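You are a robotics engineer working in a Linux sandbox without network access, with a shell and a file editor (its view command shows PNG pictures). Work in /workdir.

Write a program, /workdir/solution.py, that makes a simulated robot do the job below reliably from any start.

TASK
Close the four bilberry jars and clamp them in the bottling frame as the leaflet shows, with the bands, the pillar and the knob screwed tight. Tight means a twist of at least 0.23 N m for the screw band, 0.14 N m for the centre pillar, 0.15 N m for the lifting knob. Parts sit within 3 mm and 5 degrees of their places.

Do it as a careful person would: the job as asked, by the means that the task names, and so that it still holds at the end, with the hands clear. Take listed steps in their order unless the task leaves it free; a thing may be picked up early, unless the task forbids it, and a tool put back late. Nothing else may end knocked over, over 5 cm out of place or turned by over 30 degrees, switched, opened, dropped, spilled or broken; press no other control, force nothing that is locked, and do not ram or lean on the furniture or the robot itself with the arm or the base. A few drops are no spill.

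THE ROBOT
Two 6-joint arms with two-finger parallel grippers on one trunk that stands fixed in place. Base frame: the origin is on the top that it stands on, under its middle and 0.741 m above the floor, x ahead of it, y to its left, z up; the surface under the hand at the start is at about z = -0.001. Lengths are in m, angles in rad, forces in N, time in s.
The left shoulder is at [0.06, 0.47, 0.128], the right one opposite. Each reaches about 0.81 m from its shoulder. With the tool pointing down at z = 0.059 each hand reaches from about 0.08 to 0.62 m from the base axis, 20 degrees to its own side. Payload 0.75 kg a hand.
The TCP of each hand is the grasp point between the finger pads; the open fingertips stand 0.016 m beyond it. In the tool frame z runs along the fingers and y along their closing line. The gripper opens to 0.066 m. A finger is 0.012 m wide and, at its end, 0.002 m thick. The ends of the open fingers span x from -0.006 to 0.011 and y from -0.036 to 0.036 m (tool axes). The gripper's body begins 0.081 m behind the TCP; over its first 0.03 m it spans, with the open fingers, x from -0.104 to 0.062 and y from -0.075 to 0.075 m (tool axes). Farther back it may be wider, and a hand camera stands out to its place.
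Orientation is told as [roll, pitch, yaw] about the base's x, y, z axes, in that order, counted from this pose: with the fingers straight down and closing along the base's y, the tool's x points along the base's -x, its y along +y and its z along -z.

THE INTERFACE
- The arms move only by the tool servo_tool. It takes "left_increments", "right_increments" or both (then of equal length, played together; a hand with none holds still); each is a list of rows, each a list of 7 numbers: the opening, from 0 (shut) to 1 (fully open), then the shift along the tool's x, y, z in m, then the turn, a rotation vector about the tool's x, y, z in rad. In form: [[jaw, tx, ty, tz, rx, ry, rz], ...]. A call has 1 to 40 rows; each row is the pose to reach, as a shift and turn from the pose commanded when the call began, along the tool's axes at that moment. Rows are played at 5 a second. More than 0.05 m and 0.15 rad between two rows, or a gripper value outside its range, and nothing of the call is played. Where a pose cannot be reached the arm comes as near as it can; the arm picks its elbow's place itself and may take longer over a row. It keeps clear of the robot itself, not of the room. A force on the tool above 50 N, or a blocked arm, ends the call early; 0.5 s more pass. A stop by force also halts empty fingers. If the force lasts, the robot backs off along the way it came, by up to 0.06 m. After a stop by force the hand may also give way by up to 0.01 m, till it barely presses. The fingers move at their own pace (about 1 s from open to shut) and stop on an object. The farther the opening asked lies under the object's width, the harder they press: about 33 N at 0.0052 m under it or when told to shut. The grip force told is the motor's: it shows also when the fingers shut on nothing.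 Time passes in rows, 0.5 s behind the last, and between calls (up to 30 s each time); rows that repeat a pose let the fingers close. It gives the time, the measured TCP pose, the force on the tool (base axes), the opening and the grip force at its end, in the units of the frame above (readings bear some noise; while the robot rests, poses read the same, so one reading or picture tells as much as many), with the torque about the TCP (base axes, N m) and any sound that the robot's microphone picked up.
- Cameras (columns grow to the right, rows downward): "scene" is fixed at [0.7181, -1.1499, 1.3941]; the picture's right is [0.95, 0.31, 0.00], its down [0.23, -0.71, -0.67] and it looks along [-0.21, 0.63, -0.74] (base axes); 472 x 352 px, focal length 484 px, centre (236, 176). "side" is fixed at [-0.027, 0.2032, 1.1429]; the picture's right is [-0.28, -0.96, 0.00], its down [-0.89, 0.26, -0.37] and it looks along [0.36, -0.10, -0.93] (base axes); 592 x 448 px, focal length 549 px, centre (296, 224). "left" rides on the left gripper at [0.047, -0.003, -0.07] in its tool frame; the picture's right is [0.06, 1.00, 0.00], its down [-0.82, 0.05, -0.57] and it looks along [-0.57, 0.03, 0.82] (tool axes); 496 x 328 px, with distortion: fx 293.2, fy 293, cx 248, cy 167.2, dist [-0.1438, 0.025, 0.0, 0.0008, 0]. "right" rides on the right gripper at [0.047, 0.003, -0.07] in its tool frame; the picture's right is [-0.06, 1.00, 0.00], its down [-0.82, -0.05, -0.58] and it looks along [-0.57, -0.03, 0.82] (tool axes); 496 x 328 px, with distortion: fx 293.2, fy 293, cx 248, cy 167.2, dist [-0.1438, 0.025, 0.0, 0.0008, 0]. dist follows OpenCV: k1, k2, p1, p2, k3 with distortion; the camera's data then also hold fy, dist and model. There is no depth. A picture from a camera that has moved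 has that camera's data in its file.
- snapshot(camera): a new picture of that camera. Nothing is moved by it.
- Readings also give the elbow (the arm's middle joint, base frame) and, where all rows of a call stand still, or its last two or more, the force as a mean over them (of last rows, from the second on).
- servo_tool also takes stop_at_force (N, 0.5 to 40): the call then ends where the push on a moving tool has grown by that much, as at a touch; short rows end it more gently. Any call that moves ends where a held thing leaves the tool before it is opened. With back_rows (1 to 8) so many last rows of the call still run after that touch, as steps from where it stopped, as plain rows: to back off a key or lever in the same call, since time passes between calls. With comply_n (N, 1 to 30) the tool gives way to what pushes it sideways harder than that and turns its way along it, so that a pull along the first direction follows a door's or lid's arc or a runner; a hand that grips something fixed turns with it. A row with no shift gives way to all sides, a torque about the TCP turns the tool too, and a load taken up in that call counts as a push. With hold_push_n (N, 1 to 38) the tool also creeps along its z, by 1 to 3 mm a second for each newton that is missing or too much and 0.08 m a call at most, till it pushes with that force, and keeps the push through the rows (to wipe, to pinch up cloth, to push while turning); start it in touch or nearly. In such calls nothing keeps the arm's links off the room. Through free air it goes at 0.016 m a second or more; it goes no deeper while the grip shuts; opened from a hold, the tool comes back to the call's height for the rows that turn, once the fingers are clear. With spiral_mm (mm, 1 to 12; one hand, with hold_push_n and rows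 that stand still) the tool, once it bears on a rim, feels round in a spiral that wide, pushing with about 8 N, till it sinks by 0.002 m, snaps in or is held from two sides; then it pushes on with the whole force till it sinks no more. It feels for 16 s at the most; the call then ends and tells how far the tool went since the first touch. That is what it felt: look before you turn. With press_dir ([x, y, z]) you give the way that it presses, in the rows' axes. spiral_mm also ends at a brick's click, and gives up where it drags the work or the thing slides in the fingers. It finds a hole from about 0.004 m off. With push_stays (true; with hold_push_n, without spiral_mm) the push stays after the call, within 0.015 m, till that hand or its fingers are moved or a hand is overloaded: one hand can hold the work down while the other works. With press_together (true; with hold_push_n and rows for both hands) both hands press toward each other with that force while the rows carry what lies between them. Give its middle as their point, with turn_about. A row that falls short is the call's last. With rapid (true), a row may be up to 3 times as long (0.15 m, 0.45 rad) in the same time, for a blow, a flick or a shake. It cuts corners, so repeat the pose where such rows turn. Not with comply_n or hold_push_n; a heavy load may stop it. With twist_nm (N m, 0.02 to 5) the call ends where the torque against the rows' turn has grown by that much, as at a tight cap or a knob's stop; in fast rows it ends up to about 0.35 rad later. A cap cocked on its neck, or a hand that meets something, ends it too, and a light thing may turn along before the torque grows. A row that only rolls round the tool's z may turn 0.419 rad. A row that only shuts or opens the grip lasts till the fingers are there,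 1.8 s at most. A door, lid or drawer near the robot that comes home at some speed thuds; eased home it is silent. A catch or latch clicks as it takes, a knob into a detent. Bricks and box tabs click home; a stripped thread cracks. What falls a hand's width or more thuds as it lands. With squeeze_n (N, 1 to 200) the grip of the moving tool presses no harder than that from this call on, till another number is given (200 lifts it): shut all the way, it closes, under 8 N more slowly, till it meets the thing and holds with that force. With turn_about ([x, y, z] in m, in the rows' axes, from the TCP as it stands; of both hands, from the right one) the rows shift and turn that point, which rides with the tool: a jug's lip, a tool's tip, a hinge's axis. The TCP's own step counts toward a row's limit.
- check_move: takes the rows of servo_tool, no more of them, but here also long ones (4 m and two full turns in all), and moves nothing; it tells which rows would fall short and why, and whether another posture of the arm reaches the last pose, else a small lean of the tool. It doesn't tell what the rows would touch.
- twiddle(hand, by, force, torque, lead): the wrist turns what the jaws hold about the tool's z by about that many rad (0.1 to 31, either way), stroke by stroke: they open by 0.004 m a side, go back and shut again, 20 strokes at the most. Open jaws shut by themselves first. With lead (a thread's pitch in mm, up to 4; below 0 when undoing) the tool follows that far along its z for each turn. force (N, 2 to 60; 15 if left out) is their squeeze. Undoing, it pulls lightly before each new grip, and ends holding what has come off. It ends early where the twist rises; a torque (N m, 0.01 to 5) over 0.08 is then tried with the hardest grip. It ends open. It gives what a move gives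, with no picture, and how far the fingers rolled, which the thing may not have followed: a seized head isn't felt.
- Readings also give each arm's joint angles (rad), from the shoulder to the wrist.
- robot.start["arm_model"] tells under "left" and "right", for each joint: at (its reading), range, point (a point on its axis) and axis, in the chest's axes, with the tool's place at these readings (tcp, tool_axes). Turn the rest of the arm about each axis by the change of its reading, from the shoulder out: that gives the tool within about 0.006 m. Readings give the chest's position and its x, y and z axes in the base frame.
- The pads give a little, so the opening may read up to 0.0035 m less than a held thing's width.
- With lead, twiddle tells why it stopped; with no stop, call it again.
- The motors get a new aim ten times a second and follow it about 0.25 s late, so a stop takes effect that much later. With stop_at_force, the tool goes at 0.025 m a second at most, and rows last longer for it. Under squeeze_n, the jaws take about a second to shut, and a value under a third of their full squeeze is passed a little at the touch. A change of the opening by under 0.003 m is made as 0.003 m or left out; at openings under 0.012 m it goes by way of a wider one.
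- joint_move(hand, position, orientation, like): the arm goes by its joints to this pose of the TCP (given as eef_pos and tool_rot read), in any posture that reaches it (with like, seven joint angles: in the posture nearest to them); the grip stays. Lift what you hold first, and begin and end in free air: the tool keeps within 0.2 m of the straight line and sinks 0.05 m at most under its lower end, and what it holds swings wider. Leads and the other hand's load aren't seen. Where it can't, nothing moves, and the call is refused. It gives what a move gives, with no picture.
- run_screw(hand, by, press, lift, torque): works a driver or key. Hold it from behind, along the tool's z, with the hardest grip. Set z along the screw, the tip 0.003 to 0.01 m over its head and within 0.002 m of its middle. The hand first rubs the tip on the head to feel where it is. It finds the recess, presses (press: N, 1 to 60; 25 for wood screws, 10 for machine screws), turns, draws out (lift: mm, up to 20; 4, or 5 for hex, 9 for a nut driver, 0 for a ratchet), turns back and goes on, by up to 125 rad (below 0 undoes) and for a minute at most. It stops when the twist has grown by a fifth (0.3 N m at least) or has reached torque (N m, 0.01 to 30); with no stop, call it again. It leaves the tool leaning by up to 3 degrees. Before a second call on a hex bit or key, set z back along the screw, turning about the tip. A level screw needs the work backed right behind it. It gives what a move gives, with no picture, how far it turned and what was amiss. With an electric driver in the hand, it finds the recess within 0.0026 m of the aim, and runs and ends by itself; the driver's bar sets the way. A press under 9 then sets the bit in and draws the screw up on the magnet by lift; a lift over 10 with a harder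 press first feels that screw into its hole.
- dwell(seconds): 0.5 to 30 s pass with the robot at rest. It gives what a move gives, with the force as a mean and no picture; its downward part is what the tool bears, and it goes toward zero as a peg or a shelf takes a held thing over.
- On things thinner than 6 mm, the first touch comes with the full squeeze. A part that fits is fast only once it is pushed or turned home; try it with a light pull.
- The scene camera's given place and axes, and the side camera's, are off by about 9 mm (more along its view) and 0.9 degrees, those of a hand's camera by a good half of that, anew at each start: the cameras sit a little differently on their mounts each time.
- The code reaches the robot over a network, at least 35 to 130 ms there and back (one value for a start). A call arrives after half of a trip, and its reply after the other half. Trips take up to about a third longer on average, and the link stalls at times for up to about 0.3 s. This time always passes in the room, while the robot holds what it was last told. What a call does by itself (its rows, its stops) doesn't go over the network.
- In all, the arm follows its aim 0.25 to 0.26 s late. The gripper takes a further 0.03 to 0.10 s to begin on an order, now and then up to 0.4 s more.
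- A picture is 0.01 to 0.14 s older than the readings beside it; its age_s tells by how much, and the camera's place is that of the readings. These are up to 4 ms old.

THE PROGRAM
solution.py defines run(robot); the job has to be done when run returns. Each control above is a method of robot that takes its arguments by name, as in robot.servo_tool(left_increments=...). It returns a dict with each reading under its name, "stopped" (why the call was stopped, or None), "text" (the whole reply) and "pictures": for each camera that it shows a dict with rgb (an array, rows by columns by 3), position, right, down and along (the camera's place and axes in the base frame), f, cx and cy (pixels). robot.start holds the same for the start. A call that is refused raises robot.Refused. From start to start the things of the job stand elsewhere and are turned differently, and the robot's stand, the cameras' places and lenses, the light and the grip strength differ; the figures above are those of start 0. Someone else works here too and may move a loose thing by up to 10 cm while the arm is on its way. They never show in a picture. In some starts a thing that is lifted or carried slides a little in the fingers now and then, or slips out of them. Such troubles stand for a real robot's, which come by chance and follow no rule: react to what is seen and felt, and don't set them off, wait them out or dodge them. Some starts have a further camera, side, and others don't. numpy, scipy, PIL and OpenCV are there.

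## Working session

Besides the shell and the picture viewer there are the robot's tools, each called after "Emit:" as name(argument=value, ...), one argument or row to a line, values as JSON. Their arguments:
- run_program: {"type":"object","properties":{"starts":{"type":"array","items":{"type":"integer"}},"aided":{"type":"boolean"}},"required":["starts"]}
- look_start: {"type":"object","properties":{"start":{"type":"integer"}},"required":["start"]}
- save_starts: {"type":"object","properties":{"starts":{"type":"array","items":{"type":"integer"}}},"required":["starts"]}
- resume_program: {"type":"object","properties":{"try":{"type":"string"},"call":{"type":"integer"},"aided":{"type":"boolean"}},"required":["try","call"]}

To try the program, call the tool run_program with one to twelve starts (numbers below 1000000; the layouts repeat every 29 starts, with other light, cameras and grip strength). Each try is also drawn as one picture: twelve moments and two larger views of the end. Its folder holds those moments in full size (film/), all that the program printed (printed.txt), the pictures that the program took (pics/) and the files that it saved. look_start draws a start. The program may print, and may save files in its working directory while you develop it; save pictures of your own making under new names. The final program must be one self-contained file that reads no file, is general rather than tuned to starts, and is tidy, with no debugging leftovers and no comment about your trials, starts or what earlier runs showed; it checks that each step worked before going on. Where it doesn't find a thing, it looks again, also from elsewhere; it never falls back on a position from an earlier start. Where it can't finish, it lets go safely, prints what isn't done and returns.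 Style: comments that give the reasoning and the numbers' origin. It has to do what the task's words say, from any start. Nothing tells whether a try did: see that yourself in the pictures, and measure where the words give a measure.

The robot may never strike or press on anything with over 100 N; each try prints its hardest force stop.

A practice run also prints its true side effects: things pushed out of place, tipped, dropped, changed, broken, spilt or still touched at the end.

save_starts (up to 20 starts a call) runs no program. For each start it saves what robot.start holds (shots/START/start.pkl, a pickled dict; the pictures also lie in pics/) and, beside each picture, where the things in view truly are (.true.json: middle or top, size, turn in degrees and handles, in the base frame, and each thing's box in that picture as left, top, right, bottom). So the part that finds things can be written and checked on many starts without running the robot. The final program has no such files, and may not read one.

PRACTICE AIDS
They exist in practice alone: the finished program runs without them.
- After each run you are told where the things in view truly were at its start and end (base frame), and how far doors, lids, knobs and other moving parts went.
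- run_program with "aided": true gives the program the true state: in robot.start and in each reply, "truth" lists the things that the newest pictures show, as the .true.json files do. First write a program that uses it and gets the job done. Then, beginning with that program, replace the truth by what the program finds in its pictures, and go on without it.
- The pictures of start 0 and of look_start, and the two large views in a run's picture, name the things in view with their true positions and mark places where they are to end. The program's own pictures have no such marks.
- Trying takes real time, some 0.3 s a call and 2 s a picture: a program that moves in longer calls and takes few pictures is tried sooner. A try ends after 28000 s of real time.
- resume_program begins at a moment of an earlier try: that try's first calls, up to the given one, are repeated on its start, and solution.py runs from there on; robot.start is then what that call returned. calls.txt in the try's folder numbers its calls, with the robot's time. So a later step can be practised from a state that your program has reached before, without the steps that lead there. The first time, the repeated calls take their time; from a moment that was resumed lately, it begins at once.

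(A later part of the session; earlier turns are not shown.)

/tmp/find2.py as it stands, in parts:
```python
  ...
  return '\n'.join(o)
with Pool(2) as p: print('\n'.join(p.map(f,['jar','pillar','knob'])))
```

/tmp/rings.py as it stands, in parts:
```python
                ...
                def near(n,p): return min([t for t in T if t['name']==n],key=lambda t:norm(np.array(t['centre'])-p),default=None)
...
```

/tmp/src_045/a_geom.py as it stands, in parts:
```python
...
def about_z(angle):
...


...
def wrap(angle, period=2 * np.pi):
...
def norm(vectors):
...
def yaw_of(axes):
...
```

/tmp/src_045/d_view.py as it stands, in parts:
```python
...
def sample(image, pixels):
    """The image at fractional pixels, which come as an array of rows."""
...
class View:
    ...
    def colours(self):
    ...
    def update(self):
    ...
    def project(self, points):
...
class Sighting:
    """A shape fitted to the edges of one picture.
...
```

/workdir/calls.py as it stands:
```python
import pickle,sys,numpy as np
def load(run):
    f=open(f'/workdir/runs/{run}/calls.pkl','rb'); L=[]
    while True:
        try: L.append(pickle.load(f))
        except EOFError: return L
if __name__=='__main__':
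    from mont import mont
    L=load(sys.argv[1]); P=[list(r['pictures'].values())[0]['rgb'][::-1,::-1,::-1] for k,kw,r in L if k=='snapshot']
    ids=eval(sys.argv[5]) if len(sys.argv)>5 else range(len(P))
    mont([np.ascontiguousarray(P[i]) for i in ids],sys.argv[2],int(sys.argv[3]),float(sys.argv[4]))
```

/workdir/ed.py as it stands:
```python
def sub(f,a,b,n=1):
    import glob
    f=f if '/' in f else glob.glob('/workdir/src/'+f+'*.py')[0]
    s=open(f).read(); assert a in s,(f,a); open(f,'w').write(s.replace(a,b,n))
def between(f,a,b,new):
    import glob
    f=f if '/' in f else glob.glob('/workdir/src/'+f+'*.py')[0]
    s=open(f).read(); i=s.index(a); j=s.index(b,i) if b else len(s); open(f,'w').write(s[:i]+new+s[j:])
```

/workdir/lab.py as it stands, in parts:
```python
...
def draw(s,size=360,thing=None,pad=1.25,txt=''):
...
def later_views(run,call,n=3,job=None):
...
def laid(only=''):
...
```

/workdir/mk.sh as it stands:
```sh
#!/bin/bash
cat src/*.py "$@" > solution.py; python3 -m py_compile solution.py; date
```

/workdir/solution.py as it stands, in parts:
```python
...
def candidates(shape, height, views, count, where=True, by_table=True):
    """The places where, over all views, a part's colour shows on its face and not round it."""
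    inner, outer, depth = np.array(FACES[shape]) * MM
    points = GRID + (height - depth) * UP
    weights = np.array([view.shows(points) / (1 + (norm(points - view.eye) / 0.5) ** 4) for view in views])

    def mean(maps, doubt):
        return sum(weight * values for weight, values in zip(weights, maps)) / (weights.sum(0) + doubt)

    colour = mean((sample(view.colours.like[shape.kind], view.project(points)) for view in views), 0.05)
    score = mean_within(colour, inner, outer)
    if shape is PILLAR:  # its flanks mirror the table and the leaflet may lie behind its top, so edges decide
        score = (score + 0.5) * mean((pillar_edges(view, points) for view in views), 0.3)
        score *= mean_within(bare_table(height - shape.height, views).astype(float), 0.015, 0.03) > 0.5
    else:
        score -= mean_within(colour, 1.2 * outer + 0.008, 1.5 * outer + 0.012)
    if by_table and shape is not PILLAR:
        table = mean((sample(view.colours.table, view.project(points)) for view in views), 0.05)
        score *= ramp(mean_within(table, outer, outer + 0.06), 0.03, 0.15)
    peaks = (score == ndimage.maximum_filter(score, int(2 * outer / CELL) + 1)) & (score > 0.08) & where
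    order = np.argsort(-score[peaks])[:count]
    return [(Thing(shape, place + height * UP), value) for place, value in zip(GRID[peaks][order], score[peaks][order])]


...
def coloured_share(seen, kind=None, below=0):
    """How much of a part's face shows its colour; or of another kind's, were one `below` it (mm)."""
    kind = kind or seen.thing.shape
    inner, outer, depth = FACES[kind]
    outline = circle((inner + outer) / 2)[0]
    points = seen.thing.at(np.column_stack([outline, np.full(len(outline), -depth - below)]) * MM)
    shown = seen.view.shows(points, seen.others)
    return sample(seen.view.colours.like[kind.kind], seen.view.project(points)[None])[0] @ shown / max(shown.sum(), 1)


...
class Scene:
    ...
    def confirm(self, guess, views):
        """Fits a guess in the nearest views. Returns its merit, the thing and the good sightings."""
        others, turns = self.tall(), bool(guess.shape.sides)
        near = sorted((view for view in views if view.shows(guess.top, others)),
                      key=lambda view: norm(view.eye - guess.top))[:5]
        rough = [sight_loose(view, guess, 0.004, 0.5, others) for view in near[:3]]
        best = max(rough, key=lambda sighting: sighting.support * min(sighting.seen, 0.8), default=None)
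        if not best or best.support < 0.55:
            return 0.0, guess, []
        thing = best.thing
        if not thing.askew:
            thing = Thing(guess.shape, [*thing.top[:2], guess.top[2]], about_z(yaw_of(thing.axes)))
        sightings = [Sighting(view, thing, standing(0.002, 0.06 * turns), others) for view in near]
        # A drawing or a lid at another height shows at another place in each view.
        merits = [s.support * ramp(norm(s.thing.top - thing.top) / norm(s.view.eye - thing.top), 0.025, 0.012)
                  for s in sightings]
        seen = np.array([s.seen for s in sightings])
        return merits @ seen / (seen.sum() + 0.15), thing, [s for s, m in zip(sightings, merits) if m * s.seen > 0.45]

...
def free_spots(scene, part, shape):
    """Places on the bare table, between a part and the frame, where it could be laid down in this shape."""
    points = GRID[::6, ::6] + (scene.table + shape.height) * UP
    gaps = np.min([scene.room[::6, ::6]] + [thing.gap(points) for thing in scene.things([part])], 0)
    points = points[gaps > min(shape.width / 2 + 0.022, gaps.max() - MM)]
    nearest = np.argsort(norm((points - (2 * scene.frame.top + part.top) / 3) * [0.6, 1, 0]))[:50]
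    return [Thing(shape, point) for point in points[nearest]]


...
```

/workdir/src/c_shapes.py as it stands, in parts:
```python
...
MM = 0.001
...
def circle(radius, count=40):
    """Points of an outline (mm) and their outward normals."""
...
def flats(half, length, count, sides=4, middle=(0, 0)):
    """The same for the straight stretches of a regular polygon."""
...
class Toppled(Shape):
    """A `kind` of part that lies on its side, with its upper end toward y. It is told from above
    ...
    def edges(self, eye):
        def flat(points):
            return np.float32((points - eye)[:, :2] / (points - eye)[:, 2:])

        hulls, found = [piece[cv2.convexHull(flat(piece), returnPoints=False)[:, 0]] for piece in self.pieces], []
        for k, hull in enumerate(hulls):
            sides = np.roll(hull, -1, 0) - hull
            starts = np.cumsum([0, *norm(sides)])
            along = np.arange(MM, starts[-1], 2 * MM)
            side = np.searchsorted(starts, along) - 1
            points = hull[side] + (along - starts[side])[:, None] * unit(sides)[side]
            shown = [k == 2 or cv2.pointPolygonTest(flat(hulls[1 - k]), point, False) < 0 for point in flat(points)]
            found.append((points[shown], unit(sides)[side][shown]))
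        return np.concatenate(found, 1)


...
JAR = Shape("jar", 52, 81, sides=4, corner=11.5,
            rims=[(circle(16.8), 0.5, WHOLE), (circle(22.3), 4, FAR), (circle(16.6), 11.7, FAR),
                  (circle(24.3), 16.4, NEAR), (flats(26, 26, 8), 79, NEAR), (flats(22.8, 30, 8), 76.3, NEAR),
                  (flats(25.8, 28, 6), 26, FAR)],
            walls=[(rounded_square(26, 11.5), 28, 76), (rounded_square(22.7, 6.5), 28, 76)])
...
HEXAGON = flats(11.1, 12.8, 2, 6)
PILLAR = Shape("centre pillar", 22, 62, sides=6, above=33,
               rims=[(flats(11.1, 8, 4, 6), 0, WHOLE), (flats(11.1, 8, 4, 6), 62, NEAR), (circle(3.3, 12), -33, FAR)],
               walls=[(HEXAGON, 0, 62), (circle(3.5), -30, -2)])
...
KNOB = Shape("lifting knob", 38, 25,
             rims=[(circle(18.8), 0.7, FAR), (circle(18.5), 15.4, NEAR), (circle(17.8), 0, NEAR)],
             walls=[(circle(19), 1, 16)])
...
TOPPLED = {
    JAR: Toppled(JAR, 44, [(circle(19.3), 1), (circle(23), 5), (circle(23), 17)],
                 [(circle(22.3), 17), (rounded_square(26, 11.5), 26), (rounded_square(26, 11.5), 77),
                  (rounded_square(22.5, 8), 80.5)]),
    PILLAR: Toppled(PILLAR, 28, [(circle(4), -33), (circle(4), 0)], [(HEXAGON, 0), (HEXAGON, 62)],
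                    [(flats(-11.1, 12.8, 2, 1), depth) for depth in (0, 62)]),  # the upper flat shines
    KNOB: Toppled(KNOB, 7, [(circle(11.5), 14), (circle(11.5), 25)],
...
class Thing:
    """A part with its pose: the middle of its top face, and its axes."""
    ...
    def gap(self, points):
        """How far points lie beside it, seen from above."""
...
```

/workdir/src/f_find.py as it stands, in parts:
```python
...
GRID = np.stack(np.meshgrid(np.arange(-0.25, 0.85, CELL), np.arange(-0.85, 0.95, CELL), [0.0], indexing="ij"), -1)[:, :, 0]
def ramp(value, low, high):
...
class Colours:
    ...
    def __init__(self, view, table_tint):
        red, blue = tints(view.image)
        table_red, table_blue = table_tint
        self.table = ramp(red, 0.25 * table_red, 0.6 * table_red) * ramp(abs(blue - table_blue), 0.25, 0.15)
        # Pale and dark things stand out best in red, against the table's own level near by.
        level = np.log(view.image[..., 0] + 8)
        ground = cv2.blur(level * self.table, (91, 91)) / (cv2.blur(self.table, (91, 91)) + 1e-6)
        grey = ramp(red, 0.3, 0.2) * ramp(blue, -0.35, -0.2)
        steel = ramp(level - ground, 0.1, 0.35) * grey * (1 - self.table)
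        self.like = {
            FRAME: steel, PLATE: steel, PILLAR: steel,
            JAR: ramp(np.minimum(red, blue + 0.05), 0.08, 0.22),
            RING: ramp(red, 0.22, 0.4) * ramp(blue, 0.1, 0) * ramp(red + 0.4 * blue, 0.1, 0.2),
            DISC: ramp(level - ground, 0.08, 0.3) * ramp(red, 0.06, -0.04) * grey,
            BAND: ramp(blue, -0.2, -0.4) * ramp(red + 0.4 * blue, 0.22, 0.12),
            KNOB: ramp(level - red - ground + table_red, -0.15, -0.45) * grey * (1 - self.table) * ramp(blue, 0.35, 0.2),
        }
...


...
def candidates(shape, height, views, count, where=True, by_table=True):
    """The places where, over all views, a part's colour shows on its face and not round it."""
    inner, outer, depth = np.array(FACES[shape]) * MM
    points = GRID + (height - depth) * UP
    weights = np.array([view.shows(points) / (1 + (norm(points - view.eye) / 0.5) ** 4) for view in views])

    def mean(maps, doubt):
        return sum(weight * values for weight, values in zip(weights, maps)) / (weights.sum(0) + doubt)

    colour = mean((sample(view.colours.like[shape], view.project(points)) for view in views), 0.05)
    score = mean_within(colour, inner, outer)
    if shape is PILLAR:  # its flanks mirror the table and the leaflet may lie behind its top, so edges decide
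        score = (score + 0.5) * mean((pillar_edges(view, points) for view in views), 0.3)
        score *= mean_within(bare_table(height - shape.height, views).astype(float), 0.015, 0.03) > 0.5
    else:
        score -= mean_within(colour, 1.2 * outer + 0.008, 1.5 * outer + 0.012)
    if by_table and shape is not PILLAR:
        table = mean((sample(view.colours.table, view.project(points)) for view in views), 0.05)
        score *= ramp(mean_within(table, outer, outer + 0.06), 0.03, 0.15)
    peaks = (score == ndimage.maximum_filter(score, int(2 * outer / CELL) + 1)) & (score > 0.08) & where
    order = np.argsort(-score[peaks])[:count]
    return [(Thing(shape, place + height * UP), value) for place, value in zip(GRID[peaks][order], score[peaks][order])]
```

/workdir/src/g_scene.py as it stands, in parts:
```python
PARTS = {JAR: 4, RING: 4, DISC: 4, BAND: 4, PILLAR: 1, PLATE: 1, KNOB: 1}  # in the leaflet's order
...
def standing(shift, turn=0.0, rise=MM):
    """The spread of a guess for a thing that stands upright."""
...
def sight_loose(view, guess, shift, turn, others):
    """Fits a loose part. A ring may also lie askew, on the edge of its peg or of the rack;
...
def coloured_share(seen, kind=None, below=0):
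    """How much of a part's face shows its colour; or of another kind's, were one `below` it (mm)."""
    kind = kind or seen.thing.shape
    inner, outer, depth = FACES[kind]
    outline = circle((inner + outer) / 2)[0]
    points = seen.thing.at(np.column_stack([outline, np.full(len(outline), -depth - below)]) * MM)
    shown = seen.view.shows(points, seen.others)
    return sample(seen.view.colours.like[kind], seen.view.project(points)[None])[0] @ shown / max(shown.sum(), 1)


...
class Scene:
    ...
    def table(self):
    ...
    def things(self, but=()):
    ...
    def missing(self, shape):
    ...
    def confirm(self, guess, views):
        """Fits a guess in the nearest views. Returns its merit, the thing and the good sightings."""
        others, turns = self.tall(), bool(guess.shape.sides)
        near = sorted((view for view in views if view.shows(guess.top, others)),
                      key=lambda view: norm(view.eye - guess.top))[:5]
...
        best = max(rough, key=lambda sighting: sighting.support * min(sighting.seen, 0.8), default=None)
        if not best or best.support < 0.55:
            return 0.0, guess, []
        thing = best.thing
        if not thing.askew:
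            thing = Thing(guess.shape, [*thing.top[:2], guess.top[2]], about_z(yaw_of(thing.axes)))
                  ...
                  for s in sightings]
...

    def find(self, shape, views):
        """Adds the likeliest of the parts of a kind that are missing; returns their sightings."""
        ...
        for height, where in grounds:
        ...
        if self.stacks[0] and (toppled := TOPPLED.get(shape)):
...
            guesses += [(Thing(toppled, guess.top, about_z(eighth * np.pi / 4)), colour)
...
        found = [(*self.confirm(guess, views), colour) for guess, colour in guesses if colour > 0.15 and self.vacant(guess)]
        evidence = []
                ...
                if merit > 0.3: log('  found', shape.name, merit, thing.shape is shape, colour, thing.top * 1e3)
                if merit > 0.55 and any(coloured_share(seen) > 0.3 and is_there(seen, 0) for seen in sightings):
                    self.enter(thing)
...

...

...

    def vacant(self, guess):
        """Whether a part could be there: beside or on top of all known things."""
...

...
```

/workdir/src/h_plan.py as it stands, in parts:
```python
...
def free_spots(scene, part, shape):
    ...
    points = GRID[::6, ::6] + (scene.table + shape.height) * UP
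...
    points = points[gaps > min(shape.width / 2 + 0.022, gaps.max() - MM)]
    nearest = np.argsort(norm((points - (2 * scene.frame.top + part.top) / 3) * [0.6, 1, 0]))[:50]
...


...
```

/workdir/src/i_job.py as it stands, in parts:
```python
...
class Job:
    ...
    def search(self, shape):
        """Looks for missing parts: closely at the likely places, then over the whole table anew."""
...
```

View /tmp/o.png

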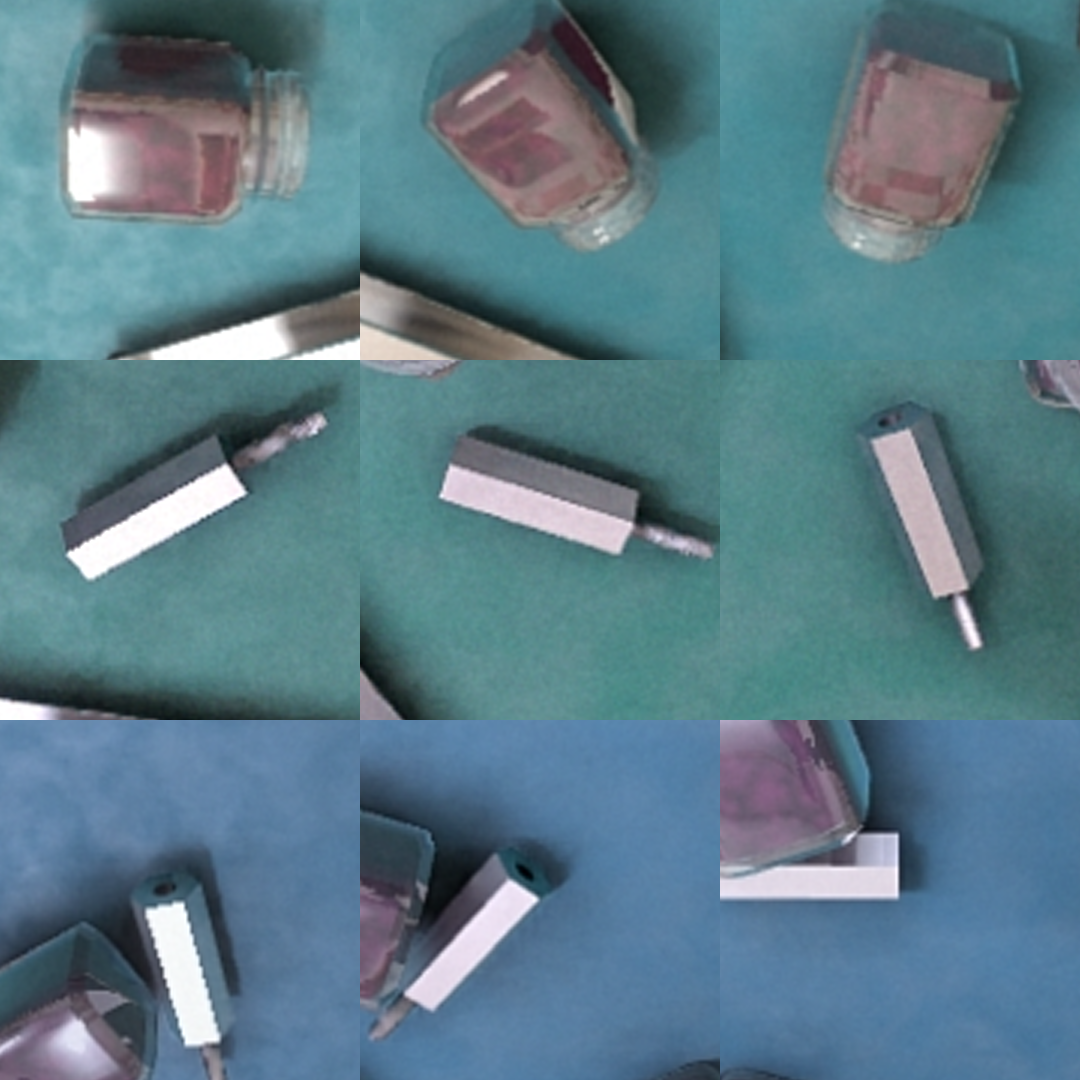

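```bash
cd /workdir && python3 - <<'E'
from ed import *
sub('g','''            guesses += [(Thing(toppled, guess.top, about_z(eighth * np.pi / 4)), colour) for guess, colour in
                        candidates(toppled, self.table + toppled.height, views, 8, self.top) for eighth in range(8)]
''','''            places = candidates(toppled, self.table + toppled.height, views, 8, self.top & (self.clearance() > 0.005))
            guesses += [(Thing(toppled, guess.top, about_z(eighth * np.pi / 4)), colour)
                        for guess, colour in places for eighth in range(8)]
''')
sub('g','''    def vacant(self, guess):''','''    def clearance(self, but=()):
        """A map of the distance to anything that is known to be on the table."""
        return np.min([self.room] + [thing.gap(GRID) for thing in self.things(but)], 0)

    def vacant(self, guess):''')
sub('h','''    gaps = np.min([scene.room[::6, ::6]] + [thing.gap(points) for thing in scene.things([part])], 0)
''','''    gaps = scene.clearance([part])[::6, ::6]
''')
sub('f','''    colour = mean((sample(view.colours.like[shape.kind], view.project(points)) for view in views), 0.05)''','''    colour = mean((sample(view.colours.like[shape], view.project(points)) for view in views), 0.05)''')
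sub('g','''seen.view.colours.like[kind.kind]''','''seen.view.colours.like[kind]''')
sub('f','''ramp(blue, 0.35, 0.2),
        }
''','''ramp(blue, 0.35, 0.2),
        }
        # Through a jar's side the berries look browner, for the glass mirrors the room.
        self.like.update({TOPPLED[JAR]: ramp(np.minimum(red, blue + 0.2), 0.08, 0.22),
                          TOPPLED[PILLAR]: steel, TOPPLED[KNOB]: self.like[KNOB]})
''')
sub('g','''        rough = [sight_loose(view, guess, 0.004, 0.5, others) for view in near[:3]]''','''        shift = 0.004 if guess.shape in PARTS else 0.009  # colour tells the middle of a toppled part but roughly
        rough = [sight_loose(view, guess, shift, 0.5, others) for view in near[:3]]''')
E
time python3 - < /tmp/find2.py
```

```text
048_start1 jar right 0.80 wrong 0.36 upright 0.00 far 0.00[(True, [-4.0, 4.0], -0.02)] 11 3s
048_start15 jar right 0.76 wrong 0.00 upright 0.00 far 0.00[(True, [-1.0, -4.0], 0.01)] 20 3s
048_start17 jar right 0.75 wrong 0.54 upright 0.00 far 0.00[(True, [-2.0, 5.0], -0.01)] 10 3s
048_start19 jar right 0.76 wrong 0.46 upright 0.00 far 0.41[(True, [-2.0, 6.0], -0.01)] 26 4s
048_start22 jar right 0.71 wrong 0.54 upright 0.00 far 0.00[(True, [1.0, -1.0], -0.02)] 19 3s
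048_start25 jar right 0.77 wrong 0.00 upright 0.00 far 0.52[(True, [-2.0, 0.0], 0.01)] 19 3s
048_start5 jar right 0.69 wrong 0.00 upright 0.00 far 0.00[(True, [-1.0, -5.0], 0.01)] 18 2s
048_start9 jar right 0.75 wrong 0.00 upright 0.00 far 0.00[(True, [-2.0, 3.0], -0.0)] 21 3s
047_start142 jar right 0.62 wrong 0.32 upright 0.00 far 0.00[(True, [-1.0, 0.0], 0.01)] 36 3s
048_start1 centre pillar right 0.66 wrong 0.59 upright 0.00 far 0.56[(True, [-8.0, 2.0], 0.01)] 73 9s
048_start15 centre pillar right 0.71 wrong 0.67 upright 0.00 far 0.50[(True, [-9.0, 6.0], 0.01)] 59 6s
048_start17 centre pillar right 0.66 wrong 0.61 upright 0.00 far 0.47[(True, [16.0, -32.0], 0.32)] 56 5s
048_start19 centre pillar right 0.69 wrong 0.65 upright 0.00 far 0.54[(True, [-10.0, 10.0], 0.01)] 50 5s
048_start22 centre pillar right 0.69 wrong 0.61 upright 0.00 far 0.48[(True, [2.0, -35.0], 0.55)] 66 7s
048_start5 centre pillar right 0.65 wrong 0.64 upright 0.00 far 0.55[(True, [3.0, 2.0], -0.06)] 65 6s
048_start9 centre pillar right 0.77 wrong 0.71 upright 0.00 far 0.33[(True, [3.0, 3.0], 0.01)] 43 4s
048_start1 lifting knob right 0.66 wrong 0.40 upright 0.00 far 0.00[(True, [5.0, -2.0], 0.06)] 69 5s
048_start15 lifting knob right 0.84 wrong 0.60 upright 0.00 far 0.63[(True, [4.0, 3.0], -0.01)] 71 6s
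048_start17 lifting knob right 0.00 wrong 0.00 upright 0.00 far 0.89[(True, [-56.0, -13.0], -2.24)] 76 6s
048_start19 lifting knob right 0.78 wrong 0.55 upright 0.47 far 0.00[(True, [3.0, 4.0], -0.01)] 74 6s
048_start22 lifting knob right 0.82 wrong 0.52 upright 0.46 far 0.55[(True, [-6.0, 2.0], -0.03)] 72 5s
048_start25 lifting knob right 0.82 wrong 0.53 upright 0.47 far 0.56[(True, [-5.0, 4.0], -0.03)] 74 8s
048_start5 lifting knob right 0.77 wrong 0.45 upright 0.43 far 0.52[(True, [1.0, 0.0], 0.04)] 66 5s
048_start9 lifting knob right 0.74 wrong 0.40 upright 0.42 far 0.63[(True, [-3.0, 5.0], -0.01)] 70 4s
044_start92 lifting knob right 0.75 wrong 0.45 upright 0.00 far 0.00[(True, [0.0, -0.0], -0.0)] 20 3s
real	1m16.615s
user	1m56.977s
sys	0m1.962s
```

```bash
cd /workdir && python3 - <<'E'
from ed import *
sub('c','''            along = np.arange(MM, starts[-1], 2 * MM)''','''            along = np.arange(MM, starts[-1], (2 if k else 1) * MM)  # the neck tells the ends apart, and counts double''')
sub('c','''[(circle(4), -33), (circle(4), 0)]''','''[(circle(3.6), -33), (circle(3.6), 0)]''')
E
cat > /tmp/a.py <<'E'
from lab import *
from multiprocessing import Pool
cv2.setNumThreads(1)
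def f(name):
  o=[];ims=[]
  for run,sc,V,t in laid(name):
    k=t.shape.kind; R=[]; c0=sc.confirm
    def conf(g,v): r=c0(g,v); R.append(r); return r
    sc.confirm=conf; n=len(sc.loose); sc.find(k,V); new=sc.loose[n]
    near=[r for r in R if norm((r[1].top-new.top)[:2])<.04]; y0=yaw_of(new.axes)
    m=lambda L:max(L,key=lambda r:r[0],default=(0,None,[]))
    a=m([r for r in near if r[1].shape is not k and abs(wrap(yaw_of(r[1].axes)-y0))<.3]); b=m([r for r in near if r[1].shape is not k and abs(wrap(yaw_of(r[1].axes)-y0))>.3]); c=m([r for r in R if norm((r[1].top-new.top)[:2])>.04])
    o.append('%s %s right %.2f wrong %.2f far %.2f col %s | %s'%(run,k.name,a[0],b[0],c[0],np.round([coloured_share(s) for s in a[2]],1),np.round([coloured_share(s) for s in c[2]],1)))
    if c[0]>.5 and c[2]: ims.append(draw(c[2][0],240))
    if name=='pillar' and len(ims)<5: ims.append(draw(a[2][0],240))
  return '\n'.join(o),ims
with Pool(2) as p: R=p.map(f,['pillar','knob','jar'])
print('\n'.join(r[0] for r in R)); ims=sum([r[1] for r in R],[]); ims+=[ims[0]*0]*(-len(ims)%5); cv2.imwrite('/tmp/o.png',np.vstack([np.hstack(ims[i:i+5]) for i in range(0,len(ims),5)]))
E
python3 - < /tmp/a.py
```

```text
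048_start1 centre pillar right 0.65 wrong 0.51 far 0.56 col [0.8 0.7 0.6] | [0.8]
048_start15 centre pillar right 0.67 wrong 0.57 far 0.54 col [0.6 0.8 0.5] | [1.  0.9]
048_start17 centre pillar right 0.63 wrong 0.53 far 0.49 col [0.8 0.7 0.8] | [1.]
048_start19 centre pillar right 0.67 wrong 0.56 far 0.54 col [0.6 0.8 0.8] | [1. 1.]
048_start22 centre pillar right 0.67 wrong 0.52 far 0.48 col [0.6 0.6 0.6] | [0.7]
048_start5 centre pillar right 0.62 wrong 0.58 far 0.55 col [0.8 0.7 0.5] | [0.9]
048_start9 centre pillar right 0.71 wrong 0.61 far 0.00 col [0.8 0.8 0.6] | []
048_start1 lifting knob right 0.68 wrong 0.48 far 0.00 col [0.6 0.6 0.6] | []
048_start15 lifting knob right 0.79 wrong 0.46 far 0.60 col [0.9 0.7 0.7] | []
048_start17 lifting knob right 0.87 wrong 0.68 far 0.68 col [0.8 0.9 1. ] | []
048_start19 lifting knob right 0.76 wrong 0.51 far 0.00 col [0.8 0.7 0.9] | []
048_start22 lifting knob right 0.82 wrong 0.49 far 0.55 col [1.  0.8 0.6] | [0.9]
048_start25 lifting knob right 0.81 wrong 0.44 far 0.57 col [1.  0.5 0.7] | []
048_start5 lifting knob right 0.79 wrong 0.50 far 0.60 col [0.8 0.8 0.9] | []
048_start9 lifting knob right 0.75 wrong 0.44 far 0.60 col [0.9 0.9 0.8] | []
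044_start92 lifting knob right 0.68 wrong 0.51 far 0.00 col [0.8 0.8 0.8] | []
048_start1 jar right 0.78 wrong 0.00 far 0.00 col [0.7 0.7 0.8] | []
048_start15 jar right 0.75 wrong 0.00 far 0.00 col [0.8 0.8 0.2] | []
048_start17 jar right 0.74 wrong 0.00 far 0.00 col [0.9 1.  0.1] | []
048_start19 jar right 0.73 wrong 0.00 far 0.37 col [1.  0.7 0.5] | []
048_start22 jar right 0.69 wrong 0.47 far 0.00 col [0.4 0.7 0.6] | []
048_start25 jar right 0.76 wrong 0.00 far 0.55 col [0.4 0.9 0.3] | []
048_start5 jar right 0.69 wrong 0.00 far 0.00 col [0.6 0.4 0.1] | []
048_start9 jar right 0.74 wrong 0.00 far 0.00 col [0.5 0.7 0.6] | []
047_start142 jar right 0.63 wrong 0.45 far 0.00 col [0.8 0.4 0.9] | []
```

View /tmp/o.png

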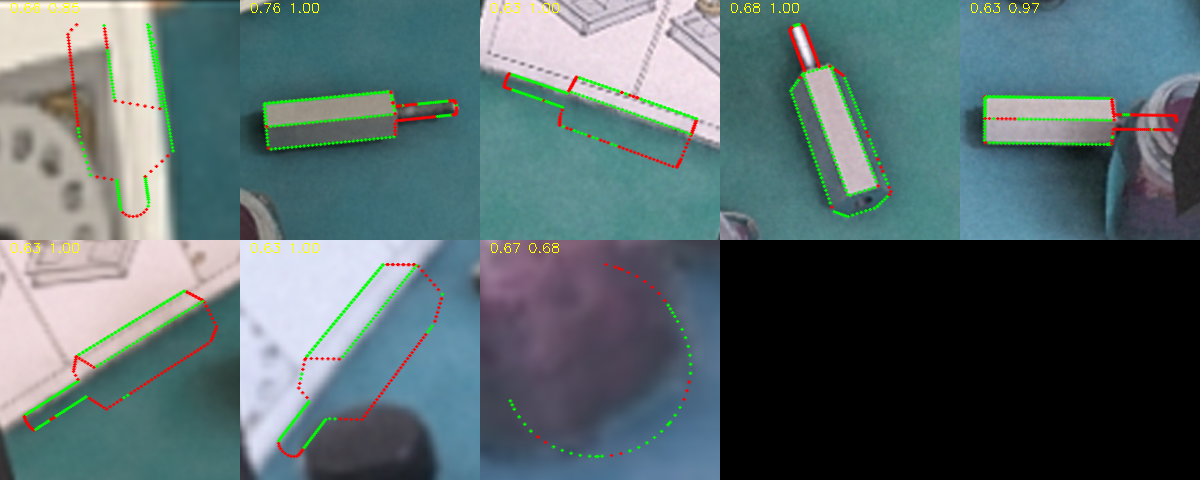

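```bash
cd /workdir && python3 - <<'E'
from ed import *
sub('c','''[(circle(3.6), -33), (circle(3.6), 0)]''','''[(circle(4), -33), (circle(4), 0)]''')
sub('g','''                if merit > 0.55 and any(''','''                enough = 0.55 if thing.shape is shape else 0.6  # a toppled part's straight edges match much else
                if merit > enough and any(''')
E
python3 - < /tmp/a.py | cut -c1-62 | head -7
grep -l SEARCH runs/04[3-7]*/log.txt | wc -l; grep -h -B1 -A2 SEARCH runs/04[3-7]*/log.txt | grep -E "SEARCH" | awk '$1>60' | wc -l; cat x/dev.py x/full.py x/r.py
```

```text
24
44
# ---- dev logging ----
import pickle as _pk, os as _os, traceback as _tb
np.set_printoptions(precision=2,suppress=True,linewidth=200)
_LOG=open('log.txt','w'); _R=[None]; _N=[0]
def log(*a):
    print('%3d'%(_R[0].n if _R[0] else 0),*['%.4g'%x if isinstance(x,(float,np.floating)) else x for x in a],file=_LOG); _LOG.flush()
def show(txt,s):
    _os.makedirs('seen',exist_ok=True); v=s.view; t=s.thing; _N[0]+=1
    log('SEE',_N[0],txt,t.shape.name+'~'*(t.shape.kind is not t.shape),'sup %.2f seen %.2f'%(s.support,s.seen),'d',(t.top-s.guess.top)@v.tool*1e3,rotation_vector(t.axes@s.guess.axes.T)@v.tool*1e3)
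    P=v.project(t.at(s.points)); ok=np.ones(len(P),bool)
    if hasattr(s,'planes') and len(s.planes)==len(P): ok=(abs(s.equations(t,1)[0])<.9)&(s.clear>.25)
    im=cv2.resize(np.clip(v.image[...,::-1],0,255).astype('u1'),None,fx=2,fy=2,interpolation=cv2.INTER_CUBIC)
    for p,o in zip(P,ok): cv2.circle(im,tuple(int(x) for x in np.round(16*(2*p+.5))),20,(0,255,0) if o else (0,0,255),-1,cv2.LINE_AA,4)
    cv2.imwrite('seen/%03d.jpg'%_N[0],im[::-1,::-1])
    with open('seen/all.pkl','ab') as f: _pk.dump(dict(i=_N[0],call=_R[0].n,txt=txt,arm=v.arm.name,errors=v.arm.errors,angles=v.angles,read_pose=v.read_pose,width=v.width,shape=t.shape.name+'~'*(t.shape.kind is not t.shape),top=t.top,axes=t.axes,gtop=s.guess.top,gaxes=s.guess.axes,support=s.support,seen=s.seen,others=[(o.shape.name,o.top,o.axes) for o in s.others]),f)
def truth(txt='',near=None,r=.03):
    for t in _R[0].last.get('truth') or []:
        if near is None or norm(np.array(t['centre'][:2])-near[:2])<r: log('   TRUE',txt,t['name'],t['centre'],t['foot_top_z'],'yaw',t['yaw'],'tilt',t['tilt'],t['size'])
class Rec:
    def __init__(s,robot):
        s._r=robot; s.start=robot.start; s.Refused=robot.Refused; s.f=open('calls.pkl','wb'); s.n=0; s.last=robot.start; _pk.dump(('start',{},robot.start),s.f); _R[0]=s
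    def __getattr__(s,k):
        def f(**kw):
            s.n+=1
            try: r=getattr(s._r,k)(**kw)
            except s.Refused as e:
                _pk.dump((k,kw,{'refused':str(e)}),s.f); s.f.flush(); log('REFUSED',k,e); raise
            _pk.dump((k,kw,r),s.f); s.f.flush(); s.last=r
            ex=[l for l in r['text'].split('\n') if not l.startswith(('left_','right_','chest','time','taken','truth')) and 'joints allow' not in l and 'stops so far' not in l]
            if ex or r['stopped']: log('   [%s]'%k,' '.join(ex).replace('; the commanded pose is now the measured one',''),'| STOP' if r['stopped'] else '')
            return r
        return f
_SHAPES={s.name:s for s in (FRAME,JAR,RING,DISC,BAND,PILLAR,PLATE,KNOB,RACK,SPOT,*ARM_BASE,TRUNK_FOOT)}
_SHAPES.update({k.name+'~':s for k,s in TOPPLED.items()})
class _P(_pk.Pickler):
    def persistent_id(s,o):
        if isinstance(o,Rec): return 'robot'
        if isinstance(o,Shape): return o.name+'~'*(o.kind is not o)
        if isinstance(o,type) and globals().get(o.__name__) is o: return 'class '+o.__name__
class _U(_pk.Unpickler):
    def persistent_load(s,p): return _R[0] if p=='robot' else globals()[p[6:]] if p.startswith('class ') else _SHAPES[p]
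def save(job):
    with open('job%d.pkl'%_R[0].n,'wb') as f: _P(f).dump(job)
    log('SAVED')
def restore(robot,run,call):
    Rec(robot).n=call
    return _U(open('/workdir/runs/%s/job%d.pkl'%(run,call),'rb')).load()
def resume(robot,*states):
    Rec(robot); best=None
    for run,call in states:
        job=_U(open('/workdir/runs/%s/job%d.pkl'%(run,call),'rb')).load()
        d=sum(norm(a.angles-a.links.angles(robot.start[a.name+'_joint angles'])) for a in job.arms)
        if not best or d<best[0]: best=(d,job,run,call)
    _R[0].n=best[3]; log('RESUMED',best[2],best[0]); return best[1],best[2]
def true(name,near):
    T=[t for t in _R[0].last.get('truth') or [] if t['name']==name]
    return min(T,key=lambda t:norm(np.array(t['centre'])-near)) if T else dict(centre=[0,0,0],tilt=-1,yaw=0,foot_top_z=[0,0])
def in_hand(txt,a,sh):
    t=true(sh.name,a.tcp); log('   HAND',txt,(np.array(t['centre'])-a.tcp)@a.axes*1e3,'tilt',t['tilt'],'lean %.0f'%np.degrees(np.arccos(np.clip(-a.axes[2,2],-1,1))),'w',a.width,a.grip)
JARS=[('011_start0',111),('011_start1',109),('011_start26',113)]
def state(T):
    n='bilberry jar' if T.shape is JAR else T.shape.name; t=true(n,T.top); f=true('bottling frame',T.top); b=true('bilberry jar',T.top) if T.shape in (RING,DISC,BAND) else dict(centre=T.top,foot_top_z=f['foot_top_z'][:1]*2) if T.shape is JAR else dict(centre=f['centre'],foot_top_z=f['foot_top_z'][:1]*2)
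    d=(np.array(t['centre'])-b['centre'])[:2]*1e3
    return '| TRUE '+('off %.0f top %.0f tilt %d'%(norm(d),(t['foot_top_z'][1]-b['foot_top_z'][1])*1e3,t['tilt']) if norm(d)<40 else '?')+' fr %d %s'%(f['yaw'],(np.array(f['centre'][:2])*1e3).round())
def midway(robot,run,saved,call,name):
    Rec(robot).n=call; job=_U(open('/workdir/runs/%s/job%d.pkl'%(run,saved),'rb')).load(); log('RESUMED')
    for a in job.arms: a.read(robot.start); a.command,a.command_known=a.read_pose,False
    job.busy=job.arms[name=='right']; return job,job.busy
def which(robot):
    for s in range(40):
        d=_pk.load(open('/workdir/shots/%d/start.pkl'%s,'rb'))
        if all(norm(np.array(d[k])-robot.start[k])<.002 for k in('left_eef_pos','right_eef_pos')): return s
def overtighten(arm,torque,_t=tighten):
    if not _t(arm,torque): return False
    for by,n in ((-.01,22),(.015,45)):
        T=[]
        for i in range(n):
            arm.roll(by,.01); T.append('%.3f:%.2f'%(arm.angles[5],arm.twist))
        log('OVER',arm.pinch,' '.join(T))
    return True
def work(job,first=False,upto=None):
    try:
        if first: job.survey(); save(job)
        job.assemble()
        log('DONE')
    except Exception as e:
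        log('FATAL',_tb.format_exc())
    try: job.free_hand(); job.park()
    except Exception as e: log('FATAL2',_tb.format_exc())
def run(robot): work(Job(Rec(robot)),True)multiprocessing.pool.RemoteTraceback: 
"""
Traceback (most recent call last):
  File "<stdin>", line 9, in f
IndexError: list index out of range
"""

The above exception was the direct cause of the following exception:

Traceback (most recent call last):
  File "<stdin>", line 17, in <module>
IndexError: list index out of range
```

```bash
cd /workdir && sed -i "s/\['jar','pillar','knob'\]/['pillar']/" /tmp/find2.py && python3 - < /tmp/find2.py | cut -c1-110; grep -A3 SEARCH runs/04[3-7]*/log.txt | grep -E "SEARCH" | awk -F'[: ]+' '$2>60' | cut -c6-80 | head -50
```

```text
048_start1 centre pillar right 0.62 wrong 0.50 upright 0.00 far 0.57[(True, [-8.0, 2.0], 0.01)] 73 11s
048_start15 centre pillar right 0.65 wrong 0.57 upright 0.00 far 0.51[(True, [-9.0, 6.0], 0.01)] 59 7s
048_start17 centre pillar right 0.63 wrong 0.53 upright 0.00 far 0.48[(True, [16.0, -32.0], 0.32)] 56 6s
048_start19 centre pillar right 0.64 wrong 0.55 upright 0.00 far 0.57[(True, [-10.0, 9.0], 0.01)] 50 6s
048_start22 centre pillar right 0.66 wrong 0.52 upright 0.00 far 0.49[(True, [2.0, -35.0], 0.55)] 66 8s
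048_start5 centre pillar right 0.59 wrong 0.58 upright 0.00 far 0.55[] 65 7s
048_start9 centre pillar right 0.71 wrong 0.61 upright 0.00 far 0.00[(True, [3.0, 3.0], 0.02)] 43 5s
043_start69/log.txt: 82 SEARCH jar False [204.17 195.84  73.28]
043_start82/log.txt:173 SEARCH jar False [134.   302.    71.36]
043_start83/log.txt: 92 SEARCH jar False [508.63 136.95  77.35]
043_start84/log.txt:804 SEARCH screw band False [110.    86.    16.75]
044_start87/log.txt:118 SEARCH jar False [364.06 320.19  77.03]
044_start88/log.txt:416 SEARCH glass disc False [113.23 -71.05   6.02]
044_start89/log.txt:408 SEARCH glass disc False [ 331.82 -291.08    2.56]
044_start91/log.txt:719 SEARCH screw band False [347.54  13.65  17.67]
044_start92/log.txt:248 SEARCH sealing ring False [134.3  -61.02  -5.  ]
044_start92/log.txt:934 SEARCH lifting knob False [466.68 115.73  64.86]
044_start92/log.txt:941 SEARCH lifting knob False [467.15 115.98  16.48]
044_start92/log.txt:993 SEARCH lifting knob False [454.    90.    16.68]
044_start92/log.txt:1001 SEARCH lifting knob False [ 126.   -358.     16.68
044_start92/log.txt:1009 SEARCH lifting knob False [  30.   -358.     16.68
044_start94/log.txt:420 SEARCH sealing ring False [  62.   -154.      2.68]
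044_start94/log.txt:488 SEARCH sealing ring False [ 552.55 -137.75    2.68]
044_start94/log.txt:542 SEARCH sealing ring False [ 529.34 -145.92    2.68]
044_start94/log.txt:550 SEARCH sealing ring False [ 278.47 -188.05    8.83]
044_start94/log.txt:604 SEARCH sealing ring False [  35.61 -189.65   26.18]
044_start94/log.txt:610 SEARCH sealing ring False [666.   374.    26.18]
044_start94/log.txt:618 SEARCH sealing ring False [638.   558.    26.18]
045_start116/log.txt:473 SEARCH glass disc False [ 549.35 -341.06    9.86]
045_start118/log.txt:242 SEARCH sealing ring False [ 326.9  -186.08   18.37
045_start121/log.txt: 84 SEARCH jar False [206.   302.    72.02]
045_start125/log.txt:118 SEARCH jar False [577.98 325.93  78.29]
045_start136/log.txt:476 SEARCH glass disc False [117.07   8.88   7.72]
045_start138/log.txt: 72 SEARCH jar False [ 110.   -154.     74.47]
045_start138/log.txt:423 SEARCH sealing ring False [432.81  86.04  82.89]
045_start138/log.txt:429 SEARCH sealing ring False [ 542.93 -138.95   20.08
045_start138/log.txt:437 SEARCH sealing ring False [135.08  63.45  -3.01]
045_start138/log.txt:491 SEARCH sealing ring False [766.   430.    20.97]
045_start138/log.txt:499 SEARCH sealing ring False [706.   638.    20.97]
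045_start138/log.txt:505 SEARCH sealing ring False [754.   646.    -2.53]
045_start138/log.txt:511 SEARCH sealing ring False [438.   146.    20.97]
045_start142/log.txt:414 SEARCH glass disc False [ 171.26 -337.41    7.25]
047_start118/log.txt: 94 SEARCH jar False [139.64  61.82  72.01]
047_start142/log.txt: 98 SEARCH jar False [317.43 217.36 127.99]
047_start142/log.txt:177 SEARCH jar False [453.71 226.52 128.49]
047_start142/log.txt:184 SEARCH jar False [453.38 226.67  76.8 ]
047_start142/log.txt:236 SEARCH jar False [ 630.   -514.     77.24]
047_start142/log.txt:242 SEARCH jar False [ 626.   -570.     77.24]
047_start142/log.txt:248 SEARCH jar False [390.   242.    77.24]
047_start142/log.txt:256 SEARCH jar False [ 582.   -510.     77.24]
047_start72/log.txt:273 SEARCH lifting knob False [203.99 329.31  20.67]
```

```bash
cd /workdir && cat > /tmp/a.py <<'E'
from lab import *
ims=[]; S=[]
for run,sc,V,t in laid('pillar'):
    R=[]; c0=sc.confirm
    def conf(g,v):
        r=c0(g,v) if norm(g.top-t.top)<.06 else (0,g,[]); R.append(r); return r
    sc.confirm=conf; sc.find(PILLAR,V); b=max(R,key=lambda r:r[0])[1]; S.append((sc,c0,V,b))
    for v in V[:2]:
        s=Sighting(v,b,standing(.002,.06)); ims.append(draw(s,320,pad=1.1))
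cv2.imwrite('/tmp/o.png',np.vstack([np.hstack(ims[i:i+4]) for i in (0,4,8)]))
for r,top,lo,hi,h in ((4,-33,0,62,11.1),(3.5,-33,0,62,11.1),(3.1,-33,0,62,11.1),(3.3,-33,.7,62,11.1),(3.3,-34,-.7,62,11.1),(3.3,-32,0,62,11.1),(3.3,-33,0,62,11.4)):
    H=flats(h,h*1.153,2,6); sh=Toppled(PILLAR,28,[(circle(r),top),(circle(r),lo)],[(H,lo),(H,hi)],[(flats(-h,h*1.153,2,1),d) for d in (lo,hi)])
    print(r,top,lo,hi,h,np.array([np.mean([Sighting(v,Thing(sh,b.top,b.axes),standing(.002,.06)).support for v in V]) for sc,c0,V,b in S]))
E
python3 - < /tmp/a.py
```

```text
4 -33 0 62 11.1 [0.65 0.68 0.66 0.66 0.7  0.62 0.75]
3.5 -33 0 62 11.1 [0.68 0.71 0.65 0.71 0.71 0.65 0.75]
3.1 -33 0 62 11.1 [0.71 0.74 0.63 0.73 0.72 0.67 0.76]
3.3 -33 0.7 62 11.1 [0.67 0.68 0.64 0.7  0.67 0.62 0.73]
3.3 -34 -0.7 62 11.1 [0.72 0.71 0.67 0.72 0.72 0.64 0.77]
3.3 -32 0 62 11.1 [0.69 0.72 0.64 0.73 0.71 0.67 0.76]
3.3 -33 0 62 11.4 [0.66 0.71 0.62 0.69 0.7  0.65 0.74]
```

View /tmp/o.png

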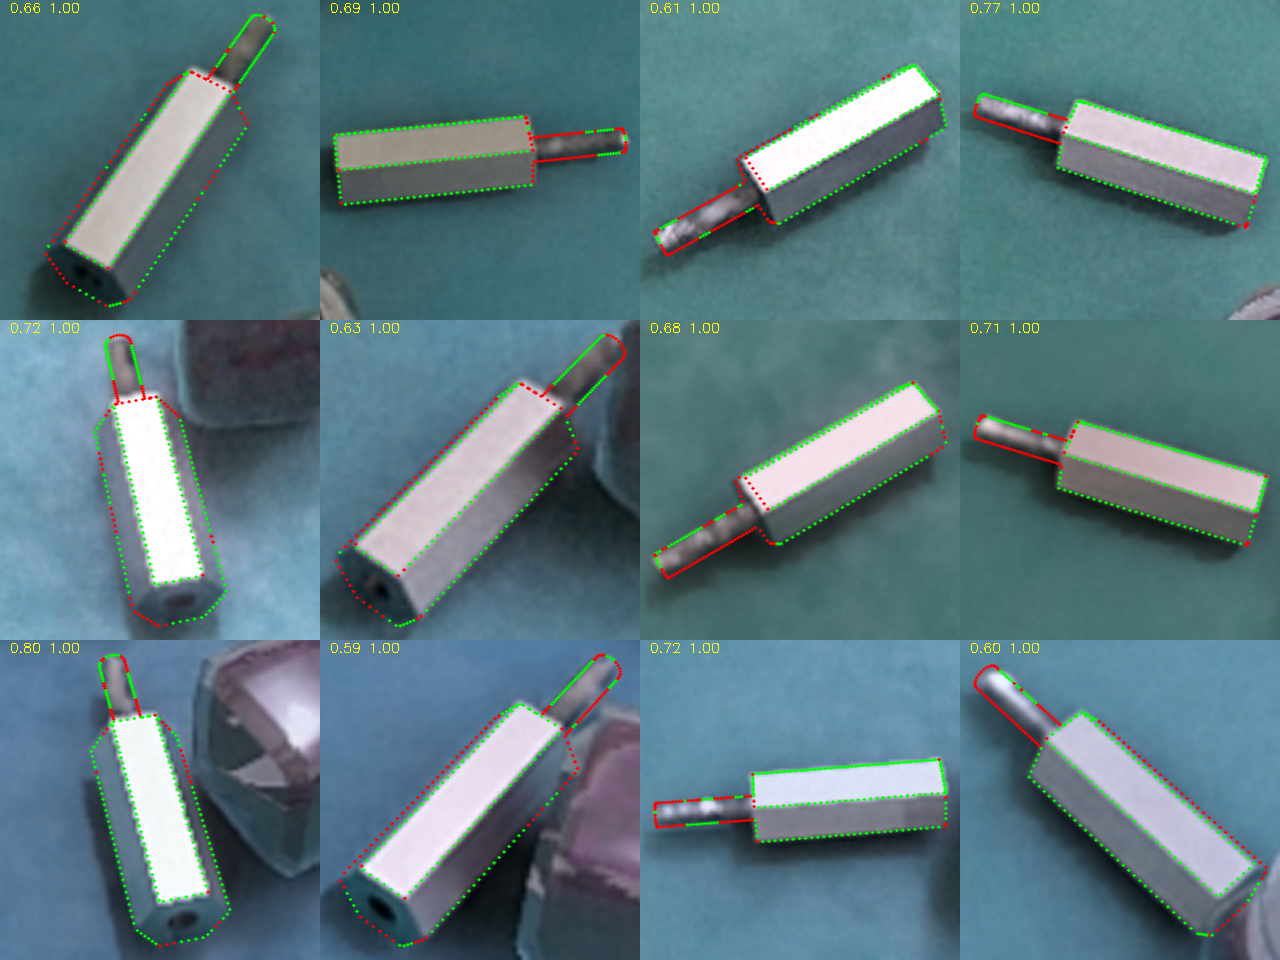

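```bash
cd /workdir && python3 - <<'E'
from ed import *
sub('c','''[(circle(4), -33), (circle(4), 0)], [(HEXAGON, 0), (HEXAGON, 62)],
                    [(flats(-11.1, 12.8, 2, 1), depth) for depth in (0, 62)])''','''[(circle(3.1), -33), (circle(3.1), -1.5)], [(HEXAGON, -1.5), (HEXAGON, 62)],
                    [(flats(-11.1, 12.8, 2, 1), depth) for depth in (-1.5, 62)])''')
E
python3 - < /tmp/find2.py | cut -c1-110
cat > /tmp/a.py <<'E'
from lab import *
import re
for run,call,k in (('043_start69',82,JAR),('043_start82',173,JAR),('043_start83',92,JAR),('044_start87',118,JAR),('045_start121',84,JAR),('045_start125',118,JAR),('045_start138',72,JAR),('047_start118',94,JAR),('047_start142',98,JAR),('047_start72',273,KNOB)):
  try:
    J=sorted(int(re.search(r'job(\d+)',f)[1]) for f in glob.glob(f'runs/{run}/job*.pkl')); j=max(x for x in J if x<=call)
    job,V=later_views(run,call,3,j); sc=job.scene; R=[]; c0=sc.confirm
    def conf(g,v): r=c0(g,v); R.append(r); return r
    sc.confirm=conf; n=len(sc.loose); miss=sc.missing(k); sc.find(k,V); m=lambda L:max([r[0] for r in L],default=0)
    print(run,miss,'upright %.2f toppled %.2f'%(m([r for r in R if r[1].shape is k]),m([r for r in R if r[1].shape is not k])),[p.shape is k for p in sc.loose[n:]])
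  except Exception as e: print(run,repr(e))
E
python3 - < /tmp/a.py
```

```text
048_start1 centre pillar right 0.70 wrong 0.56 upright 0.00 far 0.56[(True, [-8.0, 1.0], 0.02)] 73 10s
048_start15 centre pillar right 0.72 wrong 0.59 upright 0.00 far 0.54[(True, [-9.0, 5.0], 0.01)] 59 7s
048_start17 centre pillar right 0.64 wrong 0.55 upright 0.00 far 0.51[(True, [17.0, -32.0], 0.34)] 56 5s
048_start19 centre pillar right 0.72 wrong 0.58 upright 0.00 far 0.52[(True, [-10.0, 9.0], 0.0)] 50 5s
048_start22 centre pillar right 0.68 wrong 0.53 upright 0.00 far 0.36[(True, [2.0, -35.0], 0.55)] 66 7s
048_start5 centre pillar right 0.65 wrong 0.55 upright 0.00 far 0.56[(True, [2.0, 2.0], -0.06)] 65 6s
048_start9 centre pillar right 0.73 wrong 0.64 upright 0.00 far 0.00[(True, [3.0, 3.0], 0.0)] 43 4s
043_start69 1 upright 0.79 toppled 0.34 [True]
043_start82 1 upright 0.63 toppled 0.00 [True]
043_start83 1 upright 0.74 toppled 0.40 [True]
044_start87 1 upright 0.73 toppled 0.00 [True]
045_start121 1 upright 0.77 toppled 0.45 [True]
045_start125 1 upright 0.70 toppled 0.35 [True]
045_start138 1 upright 0.75 toppled 0.20 [True]
047_start118 1 upright 0.76 toppled 0.43 [True]
047_start142 1 upright 0.69 toppled 0.26 [True]
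047_start72 1 upright 0.84 toppled 0.57 [True]
```

```bash
cd /workdir && cat > final.sh <<'E'
#!/bin/bash
cat src/*.py | grep -vE "^\s*(if merit > 0.3: )?(log|show|save)\(" > solution.py; python3 -m py_compile solution.py; grep -nE "\b(log|show|save|state)\(" solution.py | grep -v np.log; wc -l solution.py; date
E
chmod +x final.sh; ./final.sh; rm -rf /tmp/src_049; cp -r src /tmp/src_049; ./mk.sh x/dev.py x/full.py x/r.py; df -h /workdir | tail -1
```

```text
2009 solution.py
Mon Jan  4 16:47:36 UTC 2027
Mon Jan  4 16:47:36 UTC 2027
/dev/vda        252G   12G   70G  14% /
```

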